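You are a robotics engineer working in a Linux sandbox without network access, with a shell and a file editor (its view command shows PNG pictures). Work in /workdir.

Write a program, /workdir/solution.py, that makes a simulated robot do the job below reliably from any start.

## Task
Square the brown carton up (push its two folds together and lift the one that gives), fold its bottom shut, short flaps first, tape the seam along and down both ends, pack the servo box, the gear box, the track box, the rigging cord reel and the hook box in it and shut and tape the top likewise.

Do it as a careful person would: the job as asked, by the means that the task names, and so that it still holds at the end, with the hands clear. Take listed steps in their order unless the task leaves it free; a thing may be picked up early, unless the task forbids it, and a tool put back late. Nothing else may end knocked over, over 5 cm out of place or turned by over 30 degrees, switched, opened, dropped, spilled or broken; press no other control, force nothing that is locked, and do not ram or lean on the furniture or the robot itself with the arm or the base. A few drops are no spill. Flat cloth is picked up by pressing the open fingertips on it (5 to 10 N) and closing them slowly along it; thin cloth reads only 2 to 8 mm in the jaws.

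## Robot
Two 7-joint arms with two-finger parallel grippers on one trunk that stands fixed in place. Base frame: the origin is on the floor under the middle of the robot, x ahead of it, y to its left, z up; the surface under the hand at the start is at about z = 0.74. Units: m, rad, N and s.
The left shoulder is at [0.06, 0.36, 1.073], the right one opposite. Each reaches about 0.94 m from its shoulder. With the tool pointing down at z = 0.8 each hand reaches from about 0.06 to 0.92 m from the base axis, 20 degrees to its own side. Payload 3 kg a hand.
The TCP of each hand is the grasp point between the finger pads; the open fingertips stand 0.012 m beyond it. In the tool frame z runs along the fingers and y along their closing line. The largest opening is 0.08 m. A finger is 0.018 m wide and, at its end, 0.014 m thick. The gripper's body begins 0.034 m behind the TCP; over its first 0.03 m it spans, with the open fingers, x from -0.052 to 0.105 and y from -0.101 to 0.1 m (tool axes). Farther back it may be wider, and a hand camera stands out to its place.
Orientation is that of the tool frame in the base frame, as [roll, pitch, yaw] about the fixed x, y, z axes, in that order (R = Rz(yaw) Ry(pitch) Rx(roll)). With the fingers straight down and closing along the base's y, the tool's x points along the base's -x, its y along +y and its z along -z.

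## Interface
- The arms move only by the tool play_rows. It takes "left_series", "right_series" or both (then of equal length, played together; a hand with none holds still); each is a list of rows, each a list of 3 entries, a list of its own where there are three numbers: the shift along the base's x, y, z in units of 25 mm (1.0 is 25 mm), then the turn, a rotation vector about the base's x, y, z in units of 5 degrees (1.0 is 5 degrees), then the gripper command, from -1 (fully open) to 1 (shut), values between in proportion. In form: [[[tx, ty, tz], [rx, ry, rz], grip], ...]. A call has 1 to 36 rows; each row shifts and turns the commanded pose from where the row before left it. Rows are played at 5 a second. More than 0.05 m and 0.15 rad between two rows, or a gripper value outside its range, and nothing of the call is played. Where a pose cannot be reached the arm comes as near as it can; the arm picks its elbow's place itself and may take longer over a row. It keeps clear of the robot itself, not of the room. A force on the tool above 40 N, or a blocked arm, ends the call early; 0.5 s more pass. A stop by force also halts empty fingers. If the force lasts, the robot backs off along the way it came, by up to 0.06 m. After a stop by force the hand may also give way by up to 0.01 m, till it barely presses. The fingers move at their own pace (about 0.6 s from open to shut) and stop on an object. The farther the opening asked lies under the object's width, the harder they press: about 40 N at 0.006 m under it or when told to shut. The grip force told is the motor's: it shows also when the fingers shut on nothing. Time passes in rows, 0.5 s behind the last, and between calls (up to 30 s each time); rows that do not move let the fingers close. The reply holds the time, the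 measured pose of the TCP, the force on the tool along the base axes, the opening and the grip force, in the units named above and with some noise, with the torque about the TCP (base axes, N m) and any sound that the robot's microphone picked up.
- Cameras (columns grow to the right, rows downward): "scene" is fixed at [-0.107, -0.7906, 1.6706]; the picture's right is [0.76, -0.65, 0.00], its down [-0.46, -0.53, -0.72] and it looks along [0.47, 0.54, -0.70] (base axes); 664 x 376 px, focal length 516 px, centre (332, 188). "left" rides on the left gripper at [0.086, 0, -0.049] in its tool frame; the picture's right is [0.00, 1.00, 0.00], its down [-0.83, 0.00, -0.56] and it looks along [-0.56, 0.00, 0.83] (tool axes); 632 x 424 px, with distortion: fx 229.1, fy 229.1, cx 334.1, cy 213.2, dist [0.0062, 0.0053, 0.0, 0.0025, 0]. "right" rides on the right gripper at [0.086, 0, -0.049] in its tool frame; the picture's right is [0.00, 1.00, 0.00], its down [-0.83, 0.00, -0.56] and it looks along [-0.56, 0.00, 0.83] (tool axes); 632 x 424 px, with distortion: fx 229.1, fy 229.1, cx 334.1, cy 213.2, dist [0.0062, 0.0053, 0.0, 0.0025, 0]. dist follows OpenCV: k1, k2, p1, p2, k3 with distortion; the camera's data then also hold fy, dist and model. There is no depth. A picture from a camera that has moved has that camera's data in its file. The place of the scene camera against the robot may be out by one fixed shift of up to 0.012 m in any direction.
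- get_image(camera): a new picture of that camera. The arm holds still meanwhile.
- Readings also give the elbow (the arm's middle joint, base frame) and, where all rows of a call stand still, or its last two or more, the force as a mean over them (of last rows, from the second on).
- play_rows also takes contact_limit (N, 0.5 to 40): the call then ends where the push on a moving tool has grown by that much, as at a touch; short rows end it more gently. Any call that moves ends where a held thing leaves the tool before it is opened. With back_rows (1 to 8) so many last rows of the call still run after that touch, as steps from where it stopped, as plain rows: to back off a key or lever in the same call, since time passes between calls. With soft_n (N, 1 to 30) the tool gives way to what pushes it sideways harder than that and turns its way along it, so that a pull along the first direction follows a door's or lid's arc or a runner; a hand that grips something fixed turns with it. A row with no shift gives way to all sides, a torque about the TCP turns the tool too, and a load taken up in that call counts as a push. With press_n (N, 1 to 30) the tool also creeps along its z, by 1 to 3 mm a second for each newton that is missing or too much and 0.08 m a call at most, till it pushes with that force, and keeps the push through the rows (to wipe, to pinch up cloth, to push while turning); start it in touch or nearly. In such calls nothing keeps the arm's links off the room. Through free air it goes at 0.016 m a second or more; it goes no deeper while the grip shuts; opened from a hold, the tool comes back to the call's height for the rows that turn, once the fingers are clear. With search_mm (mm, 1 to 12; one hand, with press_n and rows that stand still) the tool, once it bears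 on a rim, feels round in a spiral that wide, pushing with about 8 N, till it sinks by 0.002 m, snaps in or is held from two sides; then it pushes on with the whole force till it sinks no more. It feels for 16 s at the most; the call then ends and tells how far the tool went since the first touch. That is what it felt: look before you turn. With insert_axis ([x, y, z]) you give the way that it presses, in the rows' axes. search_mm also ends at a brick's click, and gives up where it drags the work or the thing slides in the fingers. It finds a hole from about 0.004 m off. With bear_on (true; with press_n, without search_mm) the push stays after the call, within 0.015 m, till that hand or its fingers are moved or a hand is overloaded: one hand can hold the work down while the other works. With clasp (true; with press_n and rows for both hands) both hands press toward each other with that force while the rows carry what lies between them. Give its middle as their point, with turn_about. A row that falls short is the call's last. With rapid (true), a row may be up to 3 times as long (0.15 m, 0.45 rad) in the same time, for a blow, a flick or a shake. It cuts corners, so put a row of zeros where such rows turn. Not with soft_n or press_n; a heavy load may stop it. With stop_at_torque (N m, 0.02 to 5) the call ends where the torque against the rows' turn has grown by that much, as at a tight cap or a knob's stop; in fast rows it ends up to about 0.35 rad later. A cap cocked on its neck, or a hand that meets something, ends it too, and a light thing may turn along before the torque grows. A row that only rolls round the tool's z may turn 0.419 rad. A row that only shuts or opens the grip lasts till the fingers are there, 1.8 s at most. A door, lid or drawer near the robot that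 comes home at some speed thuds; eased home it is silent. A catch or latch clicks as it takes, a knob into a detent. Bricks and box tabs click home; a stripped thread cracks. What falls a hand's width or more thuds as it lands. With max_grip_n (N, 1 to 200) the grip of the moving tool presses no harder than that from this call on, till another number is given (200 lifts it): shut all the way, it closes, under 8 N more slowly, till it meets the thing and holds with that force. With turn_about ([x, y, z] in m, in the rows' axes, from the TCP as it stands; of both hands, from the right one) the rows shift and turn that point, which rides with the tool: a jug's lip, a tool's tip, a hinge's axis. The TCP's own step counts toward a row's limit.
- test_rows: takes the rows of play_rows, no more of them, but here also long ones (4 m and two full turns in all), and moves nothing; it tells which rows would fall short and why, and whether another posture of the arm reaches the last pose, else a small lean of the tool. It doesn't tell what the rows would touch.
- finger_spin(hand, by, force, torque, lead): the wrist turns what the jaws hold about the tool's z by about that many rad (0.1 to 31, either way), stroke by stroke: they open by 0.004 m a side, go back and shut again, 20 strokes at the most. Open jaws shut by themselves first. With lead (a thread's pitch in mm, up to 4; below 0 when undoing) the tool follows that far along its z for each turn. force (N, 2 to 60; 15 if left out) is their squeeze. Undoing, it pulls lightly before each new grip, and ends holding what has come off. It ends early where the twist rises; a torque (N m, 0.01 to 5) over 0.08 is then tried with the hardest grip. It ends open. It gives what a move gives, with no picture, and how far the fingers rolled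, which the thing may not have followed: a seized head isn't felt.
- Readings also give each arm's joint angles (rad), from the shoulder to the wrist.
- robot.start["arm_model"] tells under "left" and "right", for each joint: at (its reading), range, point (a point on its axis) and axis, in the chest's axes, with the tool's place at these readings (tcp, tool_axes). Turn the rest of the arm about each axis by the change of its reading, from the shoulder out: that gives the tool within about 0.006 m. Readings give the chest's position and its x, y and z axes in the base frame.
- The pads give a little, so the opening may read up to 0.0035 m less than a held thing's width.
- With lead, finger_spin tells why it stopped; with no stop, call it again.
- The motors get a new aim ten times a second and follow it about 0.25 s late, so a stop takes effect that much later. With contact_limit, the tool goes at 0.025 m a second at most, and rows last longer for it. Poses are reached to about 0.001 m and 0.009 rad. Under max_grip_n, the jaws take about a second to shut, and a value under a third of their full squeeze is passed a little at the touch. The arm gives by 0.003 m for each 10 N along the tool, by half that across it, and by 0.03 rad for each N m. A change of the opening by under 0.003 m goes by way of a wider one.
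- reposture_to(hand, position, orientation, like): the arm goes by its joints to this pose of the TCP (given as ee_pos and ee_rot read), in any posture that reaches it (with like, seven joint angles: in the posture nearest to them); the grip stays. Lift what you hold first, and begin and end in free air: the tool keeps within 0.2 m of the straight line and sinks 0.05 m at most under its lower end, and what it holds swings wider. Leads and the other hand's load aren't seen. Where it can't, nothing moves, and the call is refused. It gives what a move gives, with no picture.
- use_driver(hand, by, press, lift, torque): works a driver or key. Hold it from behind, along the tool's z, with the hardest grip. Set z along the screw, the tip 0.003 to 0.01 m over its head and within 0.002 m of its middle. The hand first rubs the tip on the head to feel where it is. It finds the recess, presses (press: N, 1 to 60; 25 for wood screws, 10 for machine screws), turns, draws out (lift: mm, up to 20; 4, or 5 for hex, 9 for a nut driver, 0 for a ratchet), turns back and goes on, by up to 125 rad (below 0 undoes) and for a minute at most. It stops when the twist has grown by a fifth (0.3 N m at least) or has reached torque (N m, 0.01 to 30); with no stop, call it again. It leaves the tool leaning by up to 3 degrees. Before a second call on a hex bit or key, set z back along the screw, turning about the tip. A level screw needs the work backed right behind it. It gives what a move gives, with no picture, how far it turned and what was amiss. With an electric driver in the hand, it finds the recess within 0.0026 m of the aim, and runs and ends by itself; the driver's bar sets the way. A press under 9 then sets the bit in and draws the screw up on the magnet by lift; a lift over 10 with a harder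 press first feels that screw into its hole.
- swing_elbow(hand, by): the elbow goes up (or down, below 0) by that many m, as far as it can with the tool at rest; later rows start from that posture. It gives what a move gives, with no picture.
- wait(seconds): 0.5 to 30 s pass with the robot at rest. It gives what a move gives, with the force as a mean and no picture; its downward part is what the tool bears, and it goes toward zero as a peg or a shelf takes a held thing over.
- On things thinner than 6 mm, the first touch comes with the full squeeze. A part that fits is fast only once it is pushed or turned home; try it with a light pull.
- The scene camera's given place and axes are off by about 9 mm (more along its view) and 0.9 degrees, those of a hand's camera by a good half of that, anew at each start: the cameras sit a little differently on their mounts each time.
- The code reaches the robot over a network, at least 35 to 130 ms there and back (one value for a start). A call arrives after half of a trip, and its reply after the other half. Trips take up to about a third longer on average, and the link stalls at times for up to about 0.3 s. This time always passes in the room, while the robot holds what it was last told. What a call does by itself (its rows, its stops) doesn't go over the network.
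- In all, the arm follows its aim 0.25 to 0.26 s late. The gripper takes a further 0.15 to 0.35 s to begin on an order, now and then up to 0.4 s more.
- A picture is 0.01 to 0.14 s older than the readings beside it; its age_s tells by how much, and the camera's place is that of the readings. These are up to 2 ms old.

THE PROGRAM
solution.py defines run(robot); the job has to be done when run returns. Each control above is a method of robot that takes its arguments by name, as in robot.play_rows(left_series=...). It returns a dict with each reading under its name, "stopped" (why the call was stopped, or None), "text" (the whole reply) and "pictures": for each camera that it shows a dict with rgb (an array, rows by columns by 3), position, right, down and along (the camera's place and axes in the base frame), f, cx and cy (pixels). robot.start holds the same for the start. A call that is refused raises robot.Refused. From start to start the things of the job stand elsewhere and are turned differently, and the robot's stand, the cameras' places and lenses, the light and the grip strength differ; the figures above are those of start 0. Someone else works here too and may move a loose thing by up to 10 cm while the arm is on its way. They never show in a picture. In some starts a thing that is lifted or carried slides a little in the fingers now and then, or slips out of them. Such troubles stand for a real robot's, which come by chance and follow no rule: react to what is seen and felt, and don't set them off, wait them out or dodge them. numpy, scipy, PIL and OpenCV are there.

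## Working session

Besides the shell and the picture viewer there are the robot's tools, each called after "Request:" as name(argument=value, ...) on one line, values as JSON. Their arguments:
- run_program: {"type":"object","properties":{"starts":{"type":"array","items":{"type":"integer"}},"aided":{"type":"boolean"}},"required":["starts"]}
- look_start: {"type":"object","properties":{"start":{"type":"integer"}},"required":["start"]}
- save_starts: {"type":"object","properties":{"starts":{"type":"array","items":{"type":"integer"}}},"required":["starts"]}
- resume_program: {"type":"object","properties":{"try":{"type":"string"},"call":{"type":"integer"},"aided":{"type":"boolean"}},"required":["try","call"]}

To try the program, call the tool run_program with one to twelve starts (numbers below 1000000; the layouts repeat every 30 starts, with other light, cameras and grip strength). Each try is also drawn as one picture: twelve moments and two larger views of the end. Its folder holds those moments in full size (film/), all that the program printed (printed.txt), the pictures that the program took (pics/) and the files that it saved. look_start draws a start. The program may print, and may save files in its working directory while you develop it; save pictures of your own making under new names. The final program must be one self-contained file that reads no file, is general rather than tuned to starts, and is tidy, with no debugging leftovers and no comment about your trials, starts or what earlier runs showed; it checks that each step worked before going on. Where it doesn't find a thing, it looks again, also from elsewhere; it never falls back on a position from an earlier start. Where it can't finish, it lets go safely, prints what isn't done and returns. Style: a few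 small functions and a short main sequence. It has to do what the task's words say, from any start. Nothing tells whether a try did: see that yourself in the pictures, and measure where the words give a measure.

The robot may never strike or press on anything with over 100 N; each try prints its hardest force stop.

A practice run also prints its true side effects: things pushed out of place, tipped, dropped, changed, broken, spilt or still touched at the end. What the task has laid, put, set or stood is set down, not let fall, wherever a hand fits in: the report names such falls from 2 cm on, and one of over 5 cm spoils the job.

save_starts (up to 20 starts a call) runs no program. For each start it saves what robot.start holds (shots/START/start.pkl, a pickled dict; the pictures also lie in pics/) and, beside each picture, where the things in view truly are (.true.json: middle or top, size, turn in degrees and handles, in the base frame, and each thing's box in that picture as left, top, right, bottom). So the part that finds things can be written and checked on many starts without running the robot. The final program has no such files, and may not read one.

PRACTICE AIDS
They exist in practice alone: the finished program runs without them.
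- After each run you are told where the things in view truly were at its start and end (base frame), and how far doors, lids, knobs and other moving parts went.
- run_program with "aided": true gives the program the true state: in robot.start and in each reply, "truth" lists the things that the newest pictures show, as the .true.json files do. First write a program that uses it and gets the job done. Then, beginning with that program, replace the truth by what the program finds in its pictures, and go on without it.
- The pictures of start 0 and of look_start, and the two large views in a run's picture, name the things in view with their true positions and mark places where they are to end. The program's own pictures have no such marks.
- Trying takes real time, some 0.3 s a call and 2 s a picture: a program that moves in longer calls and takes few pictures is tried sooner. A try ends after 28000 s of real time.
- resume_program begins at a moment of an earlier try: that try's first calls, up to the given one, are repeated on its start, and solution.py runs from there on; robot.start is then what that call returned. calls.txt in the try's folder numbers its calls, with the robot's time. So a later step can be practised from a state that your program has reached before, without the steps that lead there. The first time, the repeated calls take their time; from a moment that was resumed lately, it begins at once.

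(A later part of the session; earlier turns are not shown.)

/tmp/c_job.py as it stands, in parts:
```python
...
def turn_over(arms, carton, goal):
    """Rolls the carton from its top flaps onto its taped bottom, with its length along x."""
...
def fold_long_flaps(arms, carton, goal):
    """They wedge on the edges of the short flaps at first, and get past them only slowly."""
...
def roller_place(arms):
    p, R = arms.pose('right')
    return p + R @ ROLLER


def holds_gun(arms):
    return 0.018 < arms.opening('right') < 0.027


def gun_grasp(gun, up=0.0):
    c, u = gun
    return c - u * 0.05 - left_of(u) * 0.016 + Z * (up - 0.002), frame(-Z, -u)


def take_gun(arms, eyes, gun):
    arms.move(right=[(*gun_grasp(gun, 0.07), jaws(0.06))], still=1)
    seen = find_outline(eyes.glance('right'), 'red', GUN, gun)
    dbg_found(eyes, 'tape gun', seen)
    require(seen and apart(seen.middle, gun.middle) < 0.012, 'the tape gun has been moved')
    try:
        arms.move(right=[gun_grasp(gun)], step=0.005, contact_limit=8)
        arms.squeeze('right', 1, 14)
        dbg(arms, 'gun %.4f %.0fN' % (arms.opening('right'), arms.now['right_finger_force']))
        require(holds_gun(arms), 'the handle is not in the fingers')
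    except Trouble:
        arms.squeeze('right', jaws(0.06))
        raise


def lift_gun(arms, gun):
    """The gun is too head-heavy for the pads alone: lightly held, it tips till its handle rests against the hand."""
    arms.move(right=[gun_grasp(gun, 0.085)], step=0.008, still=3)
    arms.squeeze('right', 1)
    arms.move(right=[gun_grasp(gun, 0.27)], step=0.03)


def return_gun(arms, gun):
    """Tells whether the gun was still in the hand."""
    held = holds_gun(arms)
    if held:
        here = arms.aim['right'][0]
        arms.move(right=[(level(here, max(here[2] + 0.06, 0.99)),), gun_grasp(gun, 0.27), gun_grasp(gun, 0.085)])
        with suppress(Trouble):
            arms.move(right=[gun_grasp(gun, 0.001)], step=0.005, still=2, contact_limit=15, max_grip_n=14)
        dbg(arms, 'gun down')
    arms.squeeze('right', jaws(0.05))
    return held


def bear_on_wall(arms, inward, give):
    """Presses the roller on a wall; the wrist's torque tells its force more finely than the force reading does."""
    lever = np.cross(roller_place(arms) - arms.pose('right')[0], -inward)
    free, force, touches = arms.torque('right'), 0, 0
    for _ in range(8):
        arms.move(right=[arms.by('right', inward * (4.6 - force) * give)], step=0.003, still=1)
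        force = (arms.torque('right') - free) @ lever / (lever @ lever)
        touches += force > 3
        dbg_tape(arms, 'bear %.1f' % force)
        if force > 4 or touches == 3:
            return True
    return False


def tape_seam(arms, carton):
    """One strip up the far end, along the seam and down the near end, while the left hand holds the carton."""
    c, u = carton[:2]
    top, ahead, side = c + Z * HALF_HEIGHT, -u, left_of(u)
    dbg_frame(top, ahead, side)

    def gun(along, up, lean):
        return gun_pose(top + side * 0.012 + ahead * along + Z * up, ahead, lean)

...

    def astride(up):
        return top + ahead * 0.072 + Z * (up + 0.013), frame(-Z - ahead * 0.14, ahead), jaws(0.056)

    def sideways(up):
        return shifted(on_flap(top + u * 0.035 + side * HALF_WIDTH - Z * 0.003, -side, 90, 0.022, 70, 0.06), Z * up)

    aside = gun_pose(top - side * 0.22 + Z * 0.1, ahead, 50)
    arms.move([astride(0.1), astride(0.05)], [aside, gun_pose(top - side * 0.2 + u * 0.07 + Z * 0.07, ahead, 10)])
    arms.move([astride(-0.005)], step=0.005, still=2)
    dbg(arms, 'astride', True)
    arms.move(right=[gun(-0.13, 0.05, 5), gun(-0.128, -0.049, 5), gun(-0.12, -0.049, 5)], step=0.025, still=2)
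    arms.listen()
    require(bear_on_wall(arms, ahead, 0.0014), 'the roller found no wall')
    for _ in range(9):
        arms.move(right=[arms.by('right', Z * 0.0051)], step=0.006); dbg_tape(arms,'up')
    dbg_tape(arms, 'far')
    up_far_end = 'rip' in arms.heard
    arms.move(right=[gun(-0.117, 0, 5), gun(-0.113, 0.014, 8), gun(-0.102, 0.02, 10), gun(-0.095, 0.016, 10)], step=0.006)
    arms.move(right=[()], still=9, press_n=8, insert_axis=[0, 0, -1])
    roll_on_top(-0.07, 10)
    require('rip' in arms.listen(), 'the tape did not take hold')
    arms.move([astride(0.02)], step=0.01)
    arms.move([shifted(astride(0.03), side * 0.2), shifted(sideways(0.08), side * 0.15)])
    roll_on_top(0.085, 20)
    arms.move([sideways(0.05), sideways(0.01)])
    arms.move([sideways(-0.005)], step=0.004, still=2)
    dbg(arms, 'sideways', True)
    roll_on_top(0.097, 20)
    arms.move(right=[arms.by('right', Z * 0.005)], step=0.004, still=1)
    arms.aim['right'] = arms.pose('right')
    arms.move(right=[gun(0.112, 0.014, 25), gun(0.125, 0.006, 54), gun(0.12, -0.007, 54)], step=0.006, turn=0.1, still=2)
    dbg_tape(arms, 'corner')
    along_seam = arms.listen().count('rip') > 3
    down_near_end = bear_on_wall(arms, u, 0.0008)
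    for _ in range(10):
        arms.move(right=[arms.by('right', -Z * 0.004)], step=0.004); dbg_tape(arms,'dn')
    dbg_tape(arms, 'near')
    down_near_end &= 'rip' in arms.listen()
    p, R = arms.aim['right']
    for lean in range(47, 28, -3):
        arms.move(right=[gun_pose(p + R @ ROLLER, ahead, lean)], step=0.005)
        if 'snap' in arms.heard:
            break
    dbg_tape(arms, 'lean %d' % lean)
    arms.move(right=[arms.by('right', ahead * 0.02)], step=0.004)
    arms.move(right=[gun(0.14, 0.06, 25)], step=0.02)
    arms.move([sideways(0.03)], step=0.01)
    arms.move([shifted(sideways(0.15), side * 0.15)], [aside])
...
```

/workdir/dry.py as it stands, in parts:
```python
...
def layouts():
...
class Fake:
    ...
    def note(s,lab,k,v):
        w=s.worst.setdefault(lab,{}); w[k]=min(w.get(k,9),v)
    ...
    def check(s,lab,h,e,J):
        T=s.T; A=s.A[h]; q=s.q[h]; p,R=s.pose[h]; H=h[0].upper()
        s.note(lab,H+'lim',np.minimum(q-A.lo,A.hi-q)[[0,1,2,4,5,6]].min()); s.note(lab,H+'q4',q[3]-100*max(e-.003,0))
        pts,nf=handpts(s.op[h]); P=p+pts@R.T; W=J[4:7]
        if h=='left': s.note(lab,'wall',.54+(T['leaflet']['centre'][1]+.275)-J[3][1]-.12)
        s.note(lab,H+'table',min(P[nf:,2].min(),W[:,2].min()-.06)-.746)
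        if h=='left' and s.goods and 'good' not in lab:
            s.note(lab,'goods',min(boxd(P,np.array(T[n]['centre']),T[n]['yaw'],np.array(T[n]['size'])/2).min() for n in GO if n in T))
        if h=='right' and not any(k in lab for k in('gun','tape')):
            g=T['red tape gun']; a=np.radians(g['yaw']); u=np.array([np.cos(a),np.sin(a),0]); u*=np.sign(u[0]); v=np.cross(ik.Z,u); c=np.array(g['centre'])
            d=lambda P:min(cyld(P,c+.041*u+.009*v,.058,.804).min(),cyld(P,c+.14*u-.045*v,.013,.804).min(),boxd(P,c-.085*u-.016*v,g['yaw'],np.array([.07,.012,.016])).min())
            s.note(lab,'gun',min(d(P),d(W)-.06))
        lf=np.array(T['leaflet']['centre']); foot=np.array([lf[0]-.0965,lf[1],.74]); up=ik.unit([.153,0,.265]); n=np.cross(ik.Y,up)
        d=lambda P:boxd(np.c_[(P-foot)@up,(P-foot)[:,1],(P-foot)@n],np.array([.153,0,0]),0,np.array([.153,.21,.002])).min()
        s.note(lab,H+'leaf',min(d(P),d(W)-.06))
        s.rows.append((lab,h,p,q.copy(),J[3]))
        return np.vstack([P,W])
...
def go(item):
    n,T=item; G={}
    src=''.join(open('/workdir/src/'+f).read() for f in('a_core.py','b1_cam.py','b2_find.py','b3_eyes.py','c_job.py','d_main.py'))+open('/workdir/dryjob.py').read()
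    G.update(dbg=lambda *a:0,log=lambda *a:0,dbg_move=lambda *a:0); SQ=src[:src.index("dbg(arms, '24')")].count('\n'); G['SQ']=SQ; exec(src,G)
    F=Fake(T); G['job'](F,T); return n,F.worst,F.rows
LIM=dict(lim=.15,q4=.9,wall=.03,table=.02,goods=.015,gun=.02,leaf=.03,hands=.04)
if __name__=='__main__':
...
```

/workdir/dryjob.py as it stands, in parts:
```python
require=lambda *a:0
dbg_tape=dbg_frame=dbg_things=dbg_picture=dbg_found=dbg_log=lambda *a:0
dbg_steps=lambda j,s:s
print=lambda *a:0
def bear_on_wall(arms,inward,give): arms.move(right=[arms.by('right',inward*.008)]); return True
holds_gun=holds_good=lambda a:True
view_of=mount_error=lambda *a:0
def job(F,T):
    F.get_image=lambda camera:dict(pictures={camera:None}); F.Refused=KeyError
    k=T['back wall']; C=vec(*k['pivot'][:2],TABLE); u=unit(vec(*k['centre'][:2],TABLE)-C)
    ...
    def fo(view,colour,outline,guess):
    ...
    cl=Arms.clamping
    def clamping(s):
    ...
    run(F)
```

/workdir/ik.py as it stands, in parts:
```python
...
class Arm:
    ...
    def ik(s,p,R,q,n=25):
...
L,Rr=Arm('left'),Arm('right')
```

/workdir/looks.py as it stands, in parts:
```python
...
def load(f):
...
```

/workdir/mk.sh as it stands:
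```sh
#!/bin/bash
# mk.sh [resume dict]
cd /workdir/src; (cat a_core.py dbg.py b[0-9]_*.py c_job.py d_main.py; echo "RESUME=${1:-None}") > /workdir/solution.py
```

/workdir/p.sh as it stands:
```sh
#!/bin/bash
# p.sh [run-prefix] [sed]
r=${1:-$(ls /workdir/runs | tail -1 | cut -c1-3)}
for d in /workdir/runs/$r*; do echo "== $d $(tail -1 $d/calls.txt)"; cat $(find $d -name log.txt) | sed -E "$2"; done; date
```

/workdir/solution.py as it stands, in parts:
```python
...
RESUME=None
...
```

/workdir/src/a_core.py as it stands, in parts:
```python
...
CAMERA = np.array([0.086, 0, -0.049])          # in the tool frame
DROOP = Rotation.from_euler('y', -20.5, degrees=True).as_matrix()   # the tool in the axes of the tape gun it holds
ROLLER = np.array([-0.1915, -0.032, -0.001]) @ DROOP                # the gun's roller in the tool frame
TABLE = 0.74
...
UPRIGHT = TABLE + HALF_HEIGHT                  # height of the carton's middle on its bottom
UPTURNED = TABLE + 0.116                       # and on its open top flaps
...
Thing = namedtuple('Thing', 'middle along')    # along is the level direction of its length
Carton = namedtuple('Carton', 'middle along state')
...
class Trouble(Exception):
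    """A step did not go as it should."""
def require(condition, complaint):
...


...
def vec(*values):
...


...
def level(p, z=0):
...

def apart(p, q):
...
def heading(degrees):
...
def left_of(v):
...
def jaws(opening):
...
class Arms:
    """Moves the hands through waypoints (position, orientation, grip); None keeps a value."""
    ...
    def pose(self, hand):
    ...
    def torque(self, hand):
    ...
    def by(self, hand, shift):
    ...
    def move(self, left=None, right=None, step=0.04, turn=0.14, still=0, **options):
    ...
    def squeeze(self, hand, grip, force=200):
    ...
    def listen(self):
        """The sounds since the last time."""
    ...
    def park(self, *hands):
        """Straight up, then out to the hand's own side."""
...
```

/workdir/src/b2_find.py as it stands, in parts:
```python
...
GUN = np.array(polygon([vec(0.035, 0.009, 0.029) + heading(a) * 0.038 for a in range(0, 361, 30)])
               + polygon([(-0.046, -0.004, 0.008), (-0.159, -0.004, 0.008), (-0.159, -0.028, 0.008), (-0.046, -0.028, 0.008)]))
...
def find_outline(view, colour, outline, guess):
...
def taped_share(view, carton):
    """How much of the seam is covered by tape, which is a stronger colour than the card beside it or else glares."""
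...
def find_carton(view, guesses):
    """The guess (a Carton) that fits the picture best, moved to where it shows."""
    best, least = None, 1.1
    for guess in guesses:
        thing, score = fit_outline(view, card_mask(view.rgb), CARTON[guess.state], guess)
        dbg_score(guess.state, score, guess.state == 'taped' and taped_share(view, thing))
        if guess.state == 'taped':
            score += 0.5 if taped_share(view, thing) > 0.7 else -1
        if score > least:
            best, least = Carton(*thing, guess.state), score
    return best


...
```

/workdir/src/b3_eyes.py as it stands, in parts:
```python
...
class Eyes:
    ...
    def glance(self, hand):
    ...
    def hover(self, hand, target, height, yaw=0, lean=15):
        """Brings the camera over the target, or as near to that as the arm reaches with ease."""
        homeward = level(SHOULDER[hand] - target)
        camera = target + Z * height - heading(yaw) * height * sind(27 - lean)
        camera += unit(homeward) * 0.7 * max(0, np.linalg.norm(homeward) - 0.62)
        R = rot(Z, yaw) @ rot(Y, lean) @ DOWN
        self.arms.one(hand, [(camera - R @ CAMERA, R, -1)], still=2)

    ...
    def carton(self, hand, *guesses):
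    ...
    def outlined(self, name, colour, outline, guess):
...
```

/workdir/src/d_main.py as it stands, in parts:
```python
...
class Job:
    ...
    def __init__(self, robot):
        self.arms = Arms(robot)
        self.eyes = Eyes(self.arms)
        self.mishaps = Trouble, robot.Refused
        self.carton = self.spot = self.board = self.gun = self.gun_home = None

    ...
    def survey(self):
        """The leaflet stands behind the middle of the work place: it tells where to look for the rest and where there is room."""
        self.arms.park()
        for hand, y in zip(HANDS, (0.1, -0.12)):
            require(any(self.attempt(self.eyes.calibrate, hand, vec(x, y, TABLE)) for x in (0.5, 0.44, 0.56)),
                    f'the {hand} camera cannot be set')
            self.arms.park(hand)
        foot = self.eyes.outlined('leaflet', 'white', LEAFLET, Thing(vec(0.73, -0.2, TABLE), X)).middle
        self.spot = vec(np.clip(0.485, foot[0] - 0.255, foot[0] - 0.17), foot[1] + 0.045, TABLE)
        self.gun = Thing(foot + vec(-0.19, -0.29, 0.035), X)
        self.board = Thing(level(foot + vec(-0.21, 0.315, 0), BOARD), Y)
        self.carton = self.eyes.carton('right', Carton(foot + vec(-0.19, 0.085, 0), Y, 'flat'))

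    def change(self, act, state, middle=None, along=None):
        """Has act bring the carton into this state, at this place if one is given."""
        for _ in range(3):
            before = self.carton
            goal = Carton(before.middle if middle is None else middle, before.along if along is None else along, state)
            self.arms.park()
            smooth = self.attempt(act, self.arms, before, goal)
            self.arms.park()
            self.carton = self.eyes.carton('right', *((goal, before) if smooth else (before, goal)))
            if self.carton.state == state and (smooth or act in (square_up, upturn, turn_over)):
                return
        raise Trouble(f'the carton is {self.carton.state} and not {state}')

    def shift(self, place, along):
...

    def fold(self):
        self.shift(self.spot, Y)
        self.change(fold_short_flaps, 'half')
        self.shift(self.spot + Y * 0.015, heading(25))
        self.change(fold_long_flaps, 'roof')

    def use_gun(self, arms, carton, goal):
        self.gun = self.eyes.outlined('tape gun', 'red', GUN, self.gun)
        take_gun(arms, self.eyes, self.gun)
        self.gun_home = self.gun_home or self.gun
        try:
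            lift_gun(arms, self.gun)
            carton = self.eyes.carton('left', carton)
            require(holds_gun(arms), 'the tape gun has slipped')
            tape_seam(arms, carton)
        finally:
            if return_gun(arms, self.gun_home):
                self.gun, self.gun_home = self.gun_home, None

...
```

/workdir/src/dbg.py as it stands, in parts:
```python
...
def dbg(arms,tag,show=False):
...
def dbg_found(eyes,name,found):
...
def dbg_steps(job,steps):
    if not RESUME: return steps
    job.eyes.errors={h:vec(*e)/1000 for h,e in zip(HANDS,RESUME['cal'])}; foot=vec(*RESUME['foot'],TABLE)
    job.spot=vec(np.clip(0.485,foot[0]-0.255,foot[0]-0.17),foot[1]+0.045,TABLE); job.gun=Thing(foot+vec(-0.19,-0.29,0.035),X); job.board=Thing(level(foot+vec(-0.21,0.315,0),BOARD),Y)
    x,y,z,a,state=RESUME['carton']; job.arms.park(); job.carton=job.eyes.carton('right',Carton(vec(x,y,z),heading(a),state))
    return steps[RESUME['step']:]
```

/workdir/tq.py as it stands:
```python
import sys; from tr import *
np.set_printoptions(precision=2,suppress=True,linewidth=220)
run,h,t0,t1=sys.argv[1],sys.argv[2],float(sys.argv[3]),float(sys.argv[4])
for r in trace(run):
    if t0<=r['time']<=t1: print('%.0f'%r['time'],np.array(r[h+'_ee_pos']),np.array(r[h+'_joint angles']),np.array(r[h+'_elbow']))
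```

```bash
cd /workdir && ./p.sh
```

```text
== /workdir/runs/053_start24 153 375.4 s play_rows
    start 0.0 [0.625, -0.048, 1.003]17.0[0.453, -0.047, 0.856] [-120.3   -0.2  -45. ] F [ 1. -0.  0.] T 0.09 0.0219 
    in 0.1 [0.624, -0.049, 1.004]17.0[0.453, -0.047, 0.856] [-119.2   -0.5  -44.8] F [-0. -1. -0.] T 0.08 0.0219 
    in 0.5 [0.622, -0.05, 1.003]17.0[0.453, -0.047, 0.856] [-118.1   -0.5  -45.5] F [-1.  0.  0.] T -0.00 0.0219 
    in 1.6 [0.621, -0.05, 1.003]17.0[0.453, -0.047, 0.856] [-118.2   -0.2  -45.4] F [-1. -1. -1.] T -0.22 0.0219 
    in 2.2 [0.621, -0.051, 1.004]19.0[0.453, -0.047, 0.856] [-118.    -0.8  -45.4] F [-3. -1.  0.] T -0.33 0.0219 
    in 3.0 [0.62, -0.051, 1.004]18.0[0.453, -0.047, 0.856] [-117.5   -0.5  -45.7] F [-4. -0.  0.] T -0.50 0.0221 
    in 3.7 [0.619, -0.051, 1.004]19.0[0.452, -0.047, 0.857] [-116.9   -0.6  -45.2] F [-4.  1.  0.] T -0.63 0.0221 
    in 3.9 [0.618, -0.052, 1.005]20.0[0.452, -0.047, 0.857] [-115.5   -1.   -45. ] F [-4. -1. -1.] T -0.67 0.0221  rip
    in 4.1 [0.617, -0.052, 1.005]19.0[0.452, -0.047, 0.857] [-114.4   -0.8  -44.9] F [-4.  0. -0.] T -0.72 0.0221 
    in 4.2 [0.616, -0.053, 1.005]20.0[0.452, -0.047, 0.857] [-113.5   -0.9  -44.9] F [-5.  1.  0.] T -0.73 0.0222 
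    in 4.3 [0.615, -0.053, 1.005]19.0[0.452, -0.047, 0.857] [-111.4   -0.5  -45. ] F [-5.  0.  0.] T -0.74 0.0227 
    in 4.3 [0.614, -0.053, 1.005]20.0[0.452, -0.047, 0.857] [-110.7   -0.5  -45.2] F [-5.  0.  1.] T -0.76 0.0224 
    in 4.3 [0.613, -0.054, 1.006]20.0[0.452, -0.047, 0.857] [-108.9   -0.4  -44.6] F [-4.  0.  0.] T -0.75 0.0225 
    in 4.4 [0.612, -0.054, 1.006]19.0[0.452, -0.047, 0.857] [-107.6    0.1  -44.7] F [-4. -0.  0.] T -0.76 0.0229 
    in 4.5 [0.61, -0.054, 1.006]20.0[0.452, -0.047, 0.857] [-106.     0.4  -44.6] F [-6. -0.  1.] T -0.78 0.023 
    up 4.4 [0.61, -0.055, 1.009]20.0[0.452, -0.047, 0.857] [-105.1   -0.3  -42. ] F [-5.  0. -1.] T -0.77 0.0231 
    up 4.3 [0.61, -0.055, 1.011]20.0[0.452, -0.047, 0.857] [-105.2   -0.1  -39. ] F [-4. -0. -0.] T -0.76 0.0231 
    up 4.1 [0.61, -0.055, 1.014]19.0[0.452, -0.047, 0.857] [-105.2   -0.6  -36.1] F [-4. -0. -1.] T -0.71 0.0231  rip
    up 4.1 [0.61, -0.055, 1.017]19.0[0.452, -0.047, 0.857] [-104.9   -0.5  -33.3] F [-5.  0.  0.] T -0.71 0.0231 
    up 3.8 [0.611, -0.054, 1.02]19.0[0.452, -0.047, 0.857] [-105.1   -0.2  -30.5] F [-4. -1. -1.] T -0.66 0.0231 
    up 3.5 [0.61, -0.054, 1.022]19.0[0.452, -0.047, 0.857] [-104.9    0.2  -28.1] F [-4.  0.  0.] T -0.59 0.0231 
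    up 3.9 [0.61, -0.054, 1.025]19.0[0.452, -0.047, 0.857] [-104.7    0.1  -25.2] F [-3.  0. -0.] T -0.66 0.0231 
    up 3.7 [0.61, -0.054, 1.029]19.0[0.452, -0.047, 0.857] [-104.8    0.4  -21.4] F [-5. -1.  0.] T -0.63 0.0231 
    up 4.4 [0.61, -0.055, 1.032]20.0[0.452, -0.047, 0.857] [-104.5    0.2  -18.5] F [-5. -0.  1.] T -0.77 0.0231 
    up 4.4 [0.61, -0.055, 1.035]20.0[0.452, -0.047, 0.857] [-104.2    0.4  -15.6] F [-4.  1. -0.] T -0.77 0.0231  rip
    up 3.9 [0.61, -0.054, 1.037]20.0[0.452, -0.047, 0.857] [-104.2    0.8  -13.3] F [-4. -1. -0.] T -0.67 0.0231 
    up 4.4 [0.609, -0.054, 1.04]20.0[0.452, -0.047, 0.857] [-104.1    0.9  -10.1] F [-4. -0.  1.] T -0.77 0.0231 
    up 4.3 [0.61, -0.055, 1.043]20.0[0.452, -0.047, 0.857] [-104.3    0.2   -6.9] F [-5.  1. -0.] T -0.74 0.0231 
    up 3.9 [0.61, -0.055, 1.047]20.0[0.452, -0.047, 0.857] [-103.9    0.6   -3.5] F [-4. -0. -0.] T -0.67 0.0231 
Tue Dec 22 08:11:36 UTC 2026
```

```bash
cd /workdir && python3 tq.py 047_start24 right 372 386; python3 tq.py 047_start9 right 376 400;  python3 tq.py 047_start22 right 384 392; cat tg.py; cat ik.py | head -30; python3 - <<'E'
import ik; print(ik.Rr.lo, ik.Rr.hi)
E
```

```text
373 [ 0.37 -0.16  1.11] [ 0.44 -0.47 -0.38  2.66  1.05  1.43  0.57] [ 0.   -0.42  1.39]
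374 [ 0.37 -0.16  1.11] [ 0.44 -0.47 -0.38  2.66  1.05  1.43  0.57] [ 0.   -0.42  1.39]
376 [ 0.37 -0.16  1.11] [ 0.44 -0.47 -0.38  2.66  1.05  1.43  0.57] [ 0.   -0.42  1.39]
378 [ 0.36 -0.17  1.11] [ 0.43 -0.51 -0.37  2.69  1.04  1.43  0.58] [-0.01 -0.42  1.38]
379 [ 0.36 -0.17  1.11] [ 0.43 -0.51 -0.37  2.69  1.03  1.43  0.6 ] [-0.01 -0.42  1.39]
384 [ 0.26 -0.21  1.06] [-1.16 -1.14  0.81  3.03  1.32  2.47 -0.37] [ 0.01 -0.09  1.26]
385 [ 0.26 -0.21  1.09] [-1.15 -1.2   0.7   3.    1.3   2.53 -0.26] [-0.   -0.09  1.25]
378 [ 0.38 -0.26  1.11] [ 0.23 -0.41 -0.46  2.59  0.86  1.64  0.48] [ 0.01 -0.41  1.39]
379 [ 0.37 -0.27  1.11] [ 0.21 -0.44 -0.46  2.62  0.84  1.65  0.48] [ 0.   -0.41  1.39]
380 [ 0.37 -0.27  1.11] [ 0.21 -0.45 -0.46  2.61  0.84  1.66  0.5 ] [-0.   -0.41  1.39]
387 [ 0.25 -0.32  1.03] [ 0.   -0.69 -0.76  2.98  0.57  1.62 -0.2 ] [-0.09 -0.42  1.35]
388 [ 0.26 -0.32  1.03] [ 0.01 -0.69 -0.75  2.98  0.59  1.62 -0.2 ] [-0.09 -0.42  1.35]
389 [ 0.26 -0.32  1.03] [ 0.03 -0.68 -0.75  2.97  0.6   1.61 -0.2 ] [-0.09 -0.42  1.36]
390 [ 0.26 -0.31  1.03] [ 0.03 -0.68 -0.74  2.97  0.6   1.61 -0.19] [-0.09 -0.42  1.36]
391 [ 0.26 -0.31  1.03] [ 0.04 -0.67 -0.75  2.97  0.61  1.61 -0.19] [-0.08 -0.42  1.36]
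394 [ 0.26 -0.31  0.99] [ 0.11 -0.51 -0.81  2.98  0.62  1.54 -0.34] [-0.04 -0.43  1.38]
395 [ 0.28 -0.31  1.01] [ 0.14 -0.55 -0.74  2.94  0.66  1.53 -0.16] [-0.04 -0.43  1.38]
396 [ 0.29 -0.3   1.02] [ 0.15 -0.54 -0.71  2.92  0.68  1.53 -0.1 ] [-0.04 -0.43  1.38]
398 [ 0.29 -0.3   1.02] [ 0.16 -0.53 -0.68  2.9   0.7   1.54 -0.03] [-0.04 -0.43  1.38]
399 [ 0.28 -0.31  1.02] [ 0.1  -0.59 -0.7   2.94  0.64  1.56 -0.03] [-0.06 -0.42  1.37]
385 [ 0.32 -0.28  1.03] [ 0.13 -0.46 -0.56  2.87  0.88  1.56 -0.28] [-0.01 -0.42  1.39]
386 [ 0.32 -0.28  1.03] [ 0.13 -0.45 -0.56  2.86  0.88  1.56 -0.28] [-0.01 -0.42  1.39]
387 [ 0.32 -0.28  1.03] [ 0.14 -0.45 -0.56  2.86  0.89  1.56 -0.28] [-0.01 -0.41  1.39]
388 [ 0.32 -0.28  1.03] [ 0.14 -0.45 -0.56  2.86  0.89  1.56 -0.28] [-0.01 -0.41  1.39]
389 [ 0.32 -0.28  1.03] [ 0.14 -0.45 -0.56  2.86  0.89  1.56 -0.28] [-0.01 -0.41  1.39]
392 [ 0.32 -0.28  1.  ] [ 0.17 -0.3  -0.58  2.86  0.92  1.53 -0.43] [ 0.04 -0.41  1.39]
import sys; from tr import *
np.set_printoptions(precision=1,suppress=True,linewidth=220)
run,t0,t1=sys.argv[1],float(sys.argv[2]),float(sys.argv[3])
for r in trace(run):
    if t0<=r['time']<=t1:
        T={t['name'].replace('brown carton ',''):t for t in r.get('truth',[])}
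        g=T.get('red tape gun'); R=Rot.from_euler('xyz',r['right_ee_rot']).as_matrix(); p=np.array(r['right_ee_pos'])
        print('%.0f'%r['time'],g and (np.array(g['centre'])-p)@R*1000,g and {k:v for k,v in g.items() if k in('yaw','tilt')},r['right_opening'],r['right_finger_force'],'T',np.array(r['right_wrist_torque'])@R*100,'F',(np.array(r.get('right_mean force',r['right_force'])))@R)
import numpy as np, pickle
from scipy.spatial.transform import Rotation as Rot
np.set_printoptions(precision=3, suppress=True, linewidth=170)
X,Y,Z=np.eye(3)
def V(*a): return np.array(a,float)
def unit(v): return np.asarray(v,float)/np.linalg.norm(v)
def rot(axis,deg): return Rot.from_rotvec(unit(axis)*np.radians(deg)).as_matrix()
def frame(z,x):
    z=unit(z); x=unit(x-z*np.dot(x,z)); return np.column_stack([x,np.cross(z,x),z])
def sind(a): return np.sin(np.radians(a))
def cosd(a): return np.cos(np.radians(a))
DOWN=frame(-Z,-X)
S=pickle.load(open('/workdir/shots/3/start.pkl','rb')); CH=V(0,0,1.073)
def rod(a,t):
    K=np.array([[0,-a[2],a[1]],[a[2],0,-a[0]],[-a[1],a[0],0]]); return np.eye(3)+np.sin(t)*K+(1-np.cos(t))*K@K
class Arm:
    def __init__(s,h):
        m=S['arm_model'][h]; s.at=V(*m['at']); s.ax=[unit(a) for a in m['axis']]; s.pt=np.array(m['point'])+CH
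        s.lo,s.hi=np.array(m['range']).T; s.tcp=V(*m['tcp'])+CH; s.R0=Rot.from_matrix(np.array(m['tool_axes']).T).as_matrix()
    def fk(s,q):
        R=np.eye(3); t=np.zeros(3); A=[];P=[]
        for i in range(7):
            A.append(R@s.ax[i]); P.append(R@s.pt[i]+t)
            Ri=rod(s.ax[i],q[i]-s.at[i]); t=t+R@(s.pt[i]-Ri@s.pt[i]); R=R@Ri
        return R@s.tcp+t,R@s.R0,np.array(A),np.array(P)
    def ik(s,p,R,q,n=25):
        q=q.copy()
        for it in range(n):
            p0,R0,A,P=s.fk(q); e=np.r_[p-p0,.3*Rot.from_matrix(R@R0.T).as_rotvec()]
            J=np.vstack([np.cross(A,p0-P).T,.3*A.T])
[-2.862 -1.728 -2.862  0.105 -2.862 -0.576 -3.648] [2.862 1.728 2.862 3.037 2.862 3.124 2.077]
```

```bash
cd /workdir && cp -r src src_v4 && python3 - <<'E'
import re
def sub(f,a,b):
    s=open(f).read(); assert s.count(a)==1,(f,a,s.count(a)); open(f,'w').write(s.replace(a,b))
A,B2,B3,C,D=['src/'+f for f in('a_core.py','b2_find.py','b3_eyes.py','c_job.py','d_main.py')]
sub(A,'[-0.1915, -0.032, -0.001]','[-0.1805, -0.032, -0.001]')
sub(C,'c - u * 0.05 - left_of(u) * 0.016','c - u * 0.039 - left_of(u) * 0.016')
sub(B2,'taped_share(view, thing) > 0.7','taped_share(view, thing) > 0.5')
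sub(B3,"[(camera - R @ CAMERA, R, -1)]","[(camera - R @ CAMERA, R, 1 if self.arms.grip[hand] == 1 else -1)]")
sub(C,"return 0.018 < arms.opening('right') < 0.027","return arms.grip['right'] == 1 and 0.018 < arms.opening('right') < 0.027")
s=open(C).read()
i,j=s.index('def take_gun'),s.index('def lift_gun')
s=s[:i]+'''def take_gun(arms, eyes, gun):
    arms.move(right=[(*gun_grasp(gun, 0.07), jaws(0.06))], still=1)
    seen = find_outline(eyes.glance('right'), 'red', GUN, gun)
    dbg_found(eyes, 'tape gun', seen)
    require(seen and apart(seen.middle, gun.middle) < 0.02, 'the tape gun has been moved')
    arms.move(right=[gun_grasp(gun)], step=0.005, contact_limit=8)
    arms.squeeze('right', 1, 14)
    dbg(arms, 'gun %.4f %.0fN' % (arms.opening('right'), arms.now['right_finger_force']))
    require(holds_gun(arms), 'the handle is not in the fingers')


'''+s[j:]
i,j=s.index('def bear_on_wall'),s.index('def tape_seam')
s=s[:i]+'''def roll_on_wall(arms, inward, give, rises):
    """After each rise, presses the roller on the wall till tape is heard to come off the roll or the jaws give.

    Tells whether it came off each time. The wrist's torque tells the force more finely than the force reading does.
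    """
    lever = np.cross(roller_place(arms) - arms.pose('right')[0], -inward)
    free, opening, rips = arms.torque('right'), arms.opening('right'), 0
    for rise in rises:
        arms.move(right=[arms.by('right', Z * rise)], step=0.004)
        dbg_tape(arms, 'rise')
        for _ in range(8):
            force = (arms.torque('right') - free) @ lever / (lever @ lever)
            if 'rip' in arms.heard or force > 6.5 or arms.opening('right') > opening + 0.0013:
                break
            arms.move(right=[arms.by('right', inward * max(5 - force, 1.3) * give)], step=0.003, still=1)
            dbg_tape(arms, 'bear %.1f' % ((arms.torque('right') - free) @ lever / (lever @ lever)))
        rips += arms.listen().count('rip')
    return rips >= len(rises)


'''+s[j:]
open(C,'w').write(s)
sub(C,'''        arms.move(right=[(level(here, max(here[2] + 0.06, 0.99)),), gun_grasp(gun, 0.27), gun_grasp(gun, 0.085)])
''','''        with suppress(Trouble):
            arms.move(right=[(level(here, max(here[2] + 0.06, 0.99)),)])
        arms.move(right=[gun_grasp(gun, 0.27), gun_grasp(gun, 0.085)])
''')
sub(C,'''gun(-0.128, -0.049, 5), gun(-0.12, -0.049, 5)], step=0.025, still=2)
    arms.listen()
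    require(bear_on_wall(arms, ahead, 0.0014), 'the roller found no wall')
    arms.move(right=[arms.by('right', Z * 0.046)], step=0.005)
    dbg_tape(arms, 'far')
    up_far_end = 'rip' in arms.heard
    arms.move(right=[gun(-0.117, 0, 5), gun(-0.113, 0.014, 8)''','''gun(-0.128, -0.044, 5), gun(-0.12, -0.044, 5)], step=0.025, still=2)
    arms.listen()
    up_far_end = roll_on_wall(arms, ahead, 0.0013, (0, 0.014, 0.02))
    arms.move(right=[arms.by('right', Z * 0.007)], step=0.004)
    dbg_tape(arms, 'far')
    arms.move(right=[gun(-0.117, 0, 5), gun(-0.113, 0.014, 8)''')
sub(C,'''gun(0.125, 0.006, 54), gun(0.12, -0.007, 54)]''','''gun(0.125, 0.006, 58), gun(0.12, -0.007, 58)]''')
sub(C,'''    down_near_end = bear_on_wall(arms, u, 0.0008)
    arms.move(right=[arms.by('right', -Z * 0.04)], step=0.004)
    dbg_tape(arms, 'near')
    down_near_end &= 'rip' in arms.listen()
''','''    down_near_end = roll_on_wall(arms, u, 0.0008, (0, -0.02, -0.014))
''')
sub(D,'heading(25)','heading(38)')
sub(D,'''        self.gun = self.eyes.outlined('tape gun', 'red', GUN, self.gun)
        take_gun(arms, self.eyes, self.gun)
        self.gun_home = self.gun_home or self.gun
        try:
            lift_gun(arms, self.gun)
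''','''        try:
            if not holds_gun(arms):
                self.gun = self.eyes.outlined('tape gun', 'red', GUN, self.gun)
                take_gun(arms, self.eyes, self.gun)
                self.gun_home = self.gun_home or self.gun
                lift_gun(arms, self.gun)
''')
sub(D,"raise Trouble(f'the carton is {self.carton.state} and not {state}')","raise Trouble(f'three tries at making the carton \"{state}\" went wrong')")
sub('dryjob.py',"def bear_on_wall(arms,inward,give): arms.move(right=[arms.by('right',inward*.008)]); return True\nholds_gun=holds_good=lambda a:True",
"def roll_on_wall(arms,inward,give,rises): arms.move(right=[arms.by('right',inward*.012),arms.by('right',inward*.012+Z*sum(rises))]); return True\nholds_good=lambda a:True\nholds_gun=lambda a:a.grip['right']==1")
sub('dry.py',"s.note(lab,H+'q4',q[3]-100*max(e-.003,0))","s.note(lab,H+'q4',q[3]-100*max(e-.003,0)); s.note(lab,H+'fold',3.037-q[3])")
sub('dry.py',"LIM=dict(lim=.15,","LIM=dict(fold=.2,lim=.15,")
E
time python3 dry.py
```

```text
 park                         gun 0.013(#0)
 square_up                    goods 0.015(#24) Rfold 0.163(#9) gun -0.001(#24)
 upturn                       Llim 0.130(#22) Rfold -0.022(#28) gun 0.009(#14)
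 gun tape_seam                Llim 0.133(#9) Lfold 0.179(#26) Rq4 -17.453(#12) Rfold 0.130(#26) hands 0.031(#28)
 turn_over                    Llim -0.268(#28) wall -0.028(#9) goods 0.012(#17) gun 0.005(#28)
T take_good                   Lfold 0.072(#0)
T put_in                      Lq4 0.645(#20) Lfold 0.197(#0)
T carton                      Lq4 0.729(#20)
T park                        gun 0.013(#12)
T gun tape_seam               Llim 0.059(#9) Lfold 0.139(#26) Rq4 -9.598(#20) Rfold 0.144(#26) hands 0.031(#28)
real	1m50.189s
user	2m59.627s
sys	0m1.395s
```

```bash
cd /workdir && cat dshow.py; python3 - <<'E'
import pickle,numpy as np
np.set_printoptions(precision=2,suppress=True,linewidth=200)
res=pickle.load(open('v/dry.pkl','rb'))
for n,w,rows in res:
    print(n,{k:round(v,2) for k,v in w[' gun tape_seam'].items() if k in('Rq4','Rfold','Rlim','Rleaf','Llim','Lfold','wall')},{k:round(v,2) for k,v in w[' turn_over'].items() if k in('Llim','Rlim','wall','gun','goods')})
n,w,rows=[r for r in res if r[0]==12][0]
R=[r for r in rows if r[0]==' gun tape_seam' and r[1]=='right']
for r in R[:40:2]: print(r[2],r[3])
E
```

```text
import pickle,sys,numpy as np
np.set_printoptions(precision=2,suppress=True,linewidth=200)
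n,h,key,every=int(sys.argv[1]),sys.argv[2],sys.argv[3],int(sys.argv[4])
for m,w,rows in pickle.load(open('v/dry.pkl','rb')):
    if m==n:
        for r in [r for r in rows if r[1]==h and key in r[0]][::every]: print(r[0],r[2],r[3],r[4])
0 {'Llim': np.float64(0.19), 'Lfold': np.float64(0.27), 'wall': np.float64(0.09), 'Rlim': np.float64(0.99), 'Rq4': np.float64(1.2), 'Rfold': np.float64(0.18), 'Rleaf': np.float64(0.09)} {'Llim': np.float64(0.52), 'wall': np.float64(0.15), 'goods': np.float64(0.03), 'Rlim': np.float64(1.1), 'gun': np.float64(0.03)}
9 {'Llim': np.float64(0.13), 'Lfold': np.float64(0.49), 'wall': np.float64(0.07), 'Rlim': np.float64(0.81), 'Rq4': np.float64(1.04), 'Rfold': np.float64(0.37), 'Rleaf': np.float64(0.09)} {'Llim': np.float64(-0.0), 'wall': np.float64(-0.03), 'goods': np.float64(0.03), 'Rlim': np.float64(1.02), 'gun': np.float64(0.01)}
12 {'Llim': np.float64(0.23), 'Lfold': np.float64(0.64), 'wall': np.float64(0.1), 'Rlim': np.float64(0.44), 'Rq4': np.float64(-17.45), 'Rfold': np.float64(0.53), 'Rleaf': np.float64(0.13)} {'Llim': np.float64(0.25), 'wall': np.float64(0.01), 'goods': np.float64(0.02), 'Rlim': np.float64(1.12), 'gun': np.float64(0.05)}
20 {'Llim': np.float64(0.23), 'Lfold': np.float64(0.64), 'wall': np.float64(0.1), 'Rlim': np.float64(0.44), 'Rq4': np.float64(-17.45), 'Rfold': np.float64(0.53), 'Rleaf': np.float64(0.13)} {'Llim': np.float64(0.25), 'wall': np.float64(0.01), 'goods': np.float64(0.01), 'Rlim': np.float64(1.12), 'gun': np.float64(0.07)}
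14 {'Llim': np.float64(0.16), 'Lfold': np.float64(0.52), 'wall': np.float64(0.08), 'Rlim': np.float64(0.82), 'Rq4': np.float64(0.92), 'Rfold': np.float64(0.4), 'Rleaf': np.float64(0.16)} {'Llim': np.float64(0.05), 'wall': np.float64(-0.02), 'goods': np.float64(0.01), 'Rlim': np.float64(1.04), 'gun': np.float64(0.05)}
17 {'Llim': np.float64(0.22), 'Lfold': np.float64(0.3), 'wall': np.float64(0.1), 'Rlim': np.float64(0.99), 'Rq4': np.float64(1.09), 'Rfold': np.float64(0.23), 'Rleaf': np.float64(0.16)} {'Llim': np.float64(0.53), 'wall': np.float64(0.16), 'goods': np.float64(0.01), 'Rlim': np.float64(1.1), 'gun': np.float64(0.06)}
22 {'Llim': np.float64(0.26), 'Lfold': np.float64(0.5), 'wall': np.float64(0.12), 'Rlim': np.float64(0.66), 'Rq4': np.float64(-2.51), 'Rfold': np.float64(0.41), 'Rleaf': np.float64(0.16)} {'Llim': np.float64(0.28), 'wall': np.float64(0.02), 'goods': np.float64(0.02), 'Rlim': np.float64(1.15), 'gun': np.float64(0.07)}
24 {'Llim': np.float64(0.19), 'Lfold': np.float64(0.27), 'wall': np.float64(0.09), 'Rlim': np.float64(0.98), 'Rq4': np.float64(1.19), 'Rfold': np.float64(0.18), 'Rleaf': np.float64(0.09)} {'Llim': np.float64(0.52), 'wall': np.float64(0.15), 'goods': np.float64(0.02), 'Rlim': np.float64(1.1), 'gun': np.float64(0.01)}
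26 {'Llim': np.float64(0.23), 'Lfold': np.float64(0.18), 'wall': np.float64(0.1), 'Rlim': np.float64(1.06), 'Rq4': np.float64(1.22), 'Rfold': np.float64(0.13), 'Rleaf': np.float64(0.13)} {'Llim': np.float64(-0.23), 'wall': np.float64(0.02), 'goods': np.float64(0.03), 'Rlim': np.float64(0.95), 'gun': np.float64(0.02)}
28 {'Llim': np.float64(0.22), 'Lfold': np.float64(0.2), 'wall': np.float64(0.1), 'Rlim': np.float64(1.05), 'Rq4': np.float64(1.22), 'Rfold': np.float64(0.14), 'Rleaf': np.float64(0.09)} {'Llim': np.float64(-0.27), 'wall': np.float64(0.02), 'goods': np.float64(0.03), 'Rlim': np.float64(0.99), 'gun': np.float64(0.01)}
[ 0.57 -0.57  1.05] [-0.3   0.08 -0.11  2.    0.09  1.18 -0.52]
[ 0.57 -0.54  1.07] [-0.32  0.19 -0.11  1.79  0.25  1.51 -0.5 ]
[ 0.58 -0.52  1.09] [-0.36  0.31 -0.11  1.59  0.41  1.8  -0.43]
[ 0.58 -0.5   1.11] [-0.41  0.42 -0.09  1.45  0.59  2.04 -0.31]
[ 0.59 -0.47  1.13] [-0.45  0.5  -0.07  1.4   0.81  2.21 -0.15]
[ 0.62 -0.43  1.15] [-0.42  0.57 -0.04  1.31  0.94  2.24  0.13]
[ 0.67 -0.38  1.15] [-0.33  0.76 -0.01  0.99  0.98  2.26  0.55]
[ 0.73 -0.33  1.16] [-0.27  1.29  0.19  0.55  1.08  2.4   1.28]
[ 0.71 -0.28  1.15] [-0.24  1.07  0.22  0.55  0.94  2.27  1.13]
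[ 0.7  -0.24  1.15] [-0.19  0.84  0.18  0.88  0.91  2.12  1.01]
[ 0.68 -0.19  1.14] [-0.14  0.74  0.19  1.06  0.92  2.03  1.  ]
[ 0.67 -0.15  1.14] [-0.09  0.67  0.2   1.17  0.93  1.94  1.  ]
[ 0.66 -0.12  1.11] [-0.06  0.66  0.2   1.25  0.92  1.88  0.97]
[ 0.66 -0.13  1.07] [-0.06  0.7   0.2   1.3   0.9   1.83  0.9 ]
[ 0.66 -0.13  1.04] [-0.06  0.69  0.19  1.36  0.89  1.8   0.85]
[ 0.65 -0.14  1.08] [-0.08  0.62  0.19  1.4   0.9   1.83  0.88]
[ 0.65 -0.14  1.08] [-0.08  0.62  0.2   1.39  0.9   1.84  0.89]
[ 0.65 -0.13  1.09] [-0.07  0.64  0.2   1.35  0.9   1.84  0.91]
[ 0.65 -0.14  1.09] [-0.09  0.61  0.21  1.38  0.91  1.84  0.88]
[ 0.64 -0.14  1.1 ] [-0.1   0.58  0.21  1.42  0.91  1.84  0.85]
```

```bash
cd /workdir && cat > scan.py <<'E'
import sys,numpy as np,dry,itertools
from multiprocessing import Pool
Ls=dry.layouts()
JOB='''
def job(F,T):
    F.Refused=KeyError; a=Arms(F); Arms.clamping=lambda s:10
    foot=level(vec(*T['leaflet']['centre'])-X*.0965,TABLE); spot=vec(np.clip(0.485,foot[0]-0.255,foot[0]-0.17),foot[1]+0.045,TABLE)
    g=T['red tape gun']; v=heading(g['yaw']); gun=Thing(vec(*g['centre']),v*np.sign(v[0]))
    for z in (UPTURNED,UPRIGHT):
        c=Carton(level(spot+vec(DX,DY,0),z),heading(H),'roof'); a.park(); fold_long_flaps(a,c,c); a.park()
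        a.move(right=[(*gun_grasp(gun,.27),1)]); tape_seam(a,c); return_gun(a,gun); a.park()
        if z==UPTURNED: turn_over(a,c,Carton(level(spot,UPRIGHT),X,'open')); F.goods=False; F.phase='T'
'''
def go(arg):
    n,H,DX,DY=arg; G={}
    src=''.join(open('/workdir/src/'+f).read() for f in('a_core.py','b1_cam.py','b2_find.py','b3_eyes.py','c_job.py','d_main.py'))+open('/workdir/dryjob.py').read()+JOB
    G.update(dbg=lambda *a:0,log=lambda *a:0,dbg_move=lambda *a:0,H=H,DX=DX,DY=DY); exec(src,G)
    F=dry.Fake(Ls[n]); G['job'](F,Ls[n]); return F.worst
if __name__=='__main__':
    pick=eval(sys.argv[1]); P=Pool(2)
    for par in eval(sys.argv[2]):
        res=P.map(go,[(n,*par) for n in pick]); print(par)
        for lab in res[0]:
            o=''
            for k in res[0][lab]:
                v,n=min((w[lab][k],n) for n,w in zip(pick,res))
                if v<dry.LIM[k.lstrip('LR')] and 'park' not in lab: o+=' %s %.3f(#%d)'%(k,v,n)
            if o: print('   %-14s'%lab,o)
E
python3 - <<'E'
import dry
for n,T in dry.layouts().items(): print(n,round(T['leaflet']['centre'][0]-.0965,3),T['leaflet']['centre'][1],end=' | ')
E
sed -i 's/gun_pose(top - side \* 0.2 + u \* 0.07 + Z \* 0.07, ahead, 10)/gun_pose(top - side * 0.16 + u * 0.03 + Z * 0.07, ahead, 15)/' src/c_job.py
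time python3 scan.py "[0,26,28,9,12,14]" "[(25,0,.015),(31,0,.015),(25,.03,.015),(30,.025,.015),(30,.025,-.015)]"
```

```text
0 0.653 -0.175 | 3 0.653 -0.175 | 4 0.692 -0.23 | 6 0.704 -0.27499999999999997 | 8 0.653 -0.175 | 9 0.653 -0.275 | 11 0.657 -0.221 | 12 0.803 -0.275 | 14 0.753 -0.275 | 17 0.754 -0.17499999999999993 | 20 0.803 -0.275 | 22 0.791 -0.225 | 24 0.653 -0.175 | 26 0.704 -0.125 | 28 0.654 -0.137 | (25, 0, 0.015)
    tape_seam      Rfold -0.157(#26) hands 0.031(#26)
    turn_over      goods 0.015(#14) gun 0.005(#28)
   T tape_seam     Lfold 0.188(#26) Rfold -0.116(#26) hands 0.031(#0)
(31, 0, 0.015)
    tape_seam      Rfold -0.026(#26) hands 0.031(#9)
    turn_over      wall -0.001(#9) goods 0.015(#14) gun 0.005(#28)
   T tape_seam     Lfold 0.164(#26) Rfold 0.000(#26) hands 0.031(#0)
(25, 0.03, 0.015)
    tape_seam      Rfold -0.052(#26) hands 0.031(#26)
    turn_over      goods 0.015(#14) gun 0.005(#28)
   T tape_seam     Rfold -0.018(#26) Rleaf 0.020(#0) hands 0.031(#26)
(30, 0.025, 0.015)
    tape_seam      Rfold 0.033(#26) hands 0.031(#9)
    turn_over      wall 0.024(#9) goods 0.015(#14) gun 0.005(#28)
   T tape_seam     Rfold 0.058(#26) Rleaf 0.026(#0) hands 0.031(#26)
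(30, 0.025, -0.015)
    tape_seam      Lq4 0.792(#12) Rfold 0.056(#26) hands 0.031(#26)
    turn_over      wall -0.006(#9) goods 0.015(#14) gun 0.005(#28)
   T tape_seam     Rfold 0.077(#26) Rleaf 0.026(#0) hands 0.031(#9)
real	1m40.259s
user	3m9.076s
sys	0m0.908s
```

```bash
cd /workdir && sed -i "s/c=Carton(level(spot+vec(DX,DY,0),z),heading(H),'roof')/c=Carton(vec(np.clip(DX,foot[0]-.255,foot[0]-.147),spot[1]+DY,z),heading(np.interp(spot[1],[-.23,-.09],H)),'roof')/; s/G.update(dbg/src=src.replace(', 58)',', %d)'%L); G.update(dbg/; s/n,H,DX,DY=arg/n,H,DX,DY,L=arg/" scan.py && sed -i 's/LIM=dict(fold=.2,/LIM=dict(fold=.15,/; s/hands=.04/hands=.03/' dry.py && time python3 scan.py "[0,26,28,9,12,14]" "[((28,35),.53,0.015,60),((28,35),.53,0,60),((29,38),.53,0,64),((29,35),.55,0,64)]"
```

```text
((28, 35), 0.53, 0.015, 60)
    tape_seam      Rfold 0.125(#0)
    turn_over      goods 0.015(#14) gun 0.005(#28)
   T tape_seam     Rfold 0.144(#0) Rleaf 0.026(#9)
((28, 35), 0.53, 0, 60)
    tape_seam      Rfold 0.144(#28)
    turn_over      wall 0.029(#9) goods 0.015(#14) gun 0.005(#28)
   T tape_seam     Rleaf 0.026(#9)
((29, 38), 0.53, 0, 64)
    turn_over      wall 0.015(#9) goods 0.015(#14) gun 0.005(#28)
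   T tape_seam     Llim 0.142(#28) Rleaf 0.027(#9)
((29, 35), 0.55, 0, 64)
    tape_seam      Rfold 0.127(#28)
    turn_over      wall 0.015(#9) goods 0.015(#14) gun 0.005(#28)
   T tape_seam     Rleaf 0.027(#9)
real	1m15.027s
user	2m14.135s
sys	0m0.745s
```

```bash
cd /workdir && python3 - <<'E'
def sub(f,a,b):
    s=open(f).read(); assert s.count(a)==1,(f,a,s.count(a)); open(f,'w').write(s.replace(a,b))
sub('dry.py',"        s.rows.append((lab,h,p,q.copy(),J[3]))","""        if h=='right' and 'tape_seam' in lab:
            an=np.arange(12)*np.pi/6; Q=np.array([(-.075+.056*np.cos(a),.025+.056*np.sin(a),z) for a in an for z in(-.031,.027)]+[(-.18+.014*np.cos(a),-.032+.014*np.sin(a),z) for a in an for z in(-.031,.027)])
            Q=p+Q@Rot.from_euler('y',-20.5,degrees=True).as_matrix()@R.T; s.note(lab,'gunleaf',d(Q)); s.rl=getattr(s,'rl',[])+[(round(d(P),3),round(d(W)-.06,3),round(d(Q),3),*p.round(2))]
        s.rows.append((lab,h,p,q.copy(),J[3]))""")
sub('dry.py',"LIM=dict(","LIM=dict(gunleaf=.04,")
sub('scan.py',"return F.worst","(n==9) and print(*[[float(x) for x in r] for r in F.rl if min(r[:3])<.035][::3],sep='\\n'); return F.worst")
E
time python3 scan.py "[0,9]" "[((29,37),.53,0.005,63)]"
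```

```text
((29, 37), 0.53, 0.005, 63)
    turn_over      wall 0.022(#9) gun 0.007(#9)
   T tape_seam     Rleaf 0.027(#9) gunleaf 0.010(#9)
[0.052, 0.076, 0.033, 0.63, -0.15, 1.02]
[0.033, 0.06, 0.016, 0.63, -0.16, 0.97]
real	0m7.908s
user	0m13.021s
sys	0m0.435s
```

```bash
cd /workdir && python3 - <<'E'
def sub(f,a,b):
    s=open(f).read(); assert s.count(a)==1,(f,a,s.count(a)); open(f,'w').write(s.replace(a,b))
C,D='src/c_job.py','src/d_main.py'
sub(C,'gun(0.125, 0.006, 58), gun(0.12, -0.007, 58)','gun(0.125, 0.006, 62), gun(0.12, -0.008, 62)')
sub(C,'gun(-0.13, 0.05, 5)','gun(-0.128, 0.05, 5)')
sub(D,"self.shift(self.spot + Y * 0.015, heading(38))","self.shift(*self.taping_place())")
sub(D,"    def fold(self):",'''    def taping_place(self):
        """Far enough out, and turned far enough, for the right arm not to be cramped at the carton's near end."""
        room = np.interp(self.carton.middle[2], [UPRIGHT, UPTURNED], [0.166, 0.148])
        place = vec(np.clip(0.53, self.spot[0], self.foot[0] - room), self.spot[1] + 0.005, TABLE)
        return place, heading(np.interp(place[1], [-0.225, -0.085], [29, 37]))

    def fold(self):''')
sub(D,"self.carton = self.spot = self.board","self.carton = self.foot = self.spot = self.board")
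sub(D,"        foot = self.eyes.outlined(","        foot = self.foot = self.eyes.outlined(")
sub('src/dbg.py',"foot=vec(*RESUME['foot'],TABLE)","job.foot=foot=vec(*RESUME['foot'],TABLE)")
sub(C,"for lean in range(47, 28, -3):","for lean in (50, *range(44, 28, -3)):")
E
time python3 dry.py; ./mk.sh
```

```text
 park                         gun 0.013(#26)
 square_up                    goods 0.015(#24) gun -0.001(#24)
 upturn                       Llim 0.130(#22) Rfold -0.022(#28) gun 0.009(#14)
 turn_over                    wall 0.022(#9) goods 0.012(#17) gun 0.005(#28)
T take_good                   Lfold 0.072(#0)
T put_in                      Lq4 0.645(#20)
T carton                      Lq4 0.729(#20)
T park                        gun 0.013(#26)
T gun tape_seam               Rfold 0.137(#24) gunleaf 0.026(#9)
real	1m30.592s
user	2m36.276s
sys	0m0.829s
```

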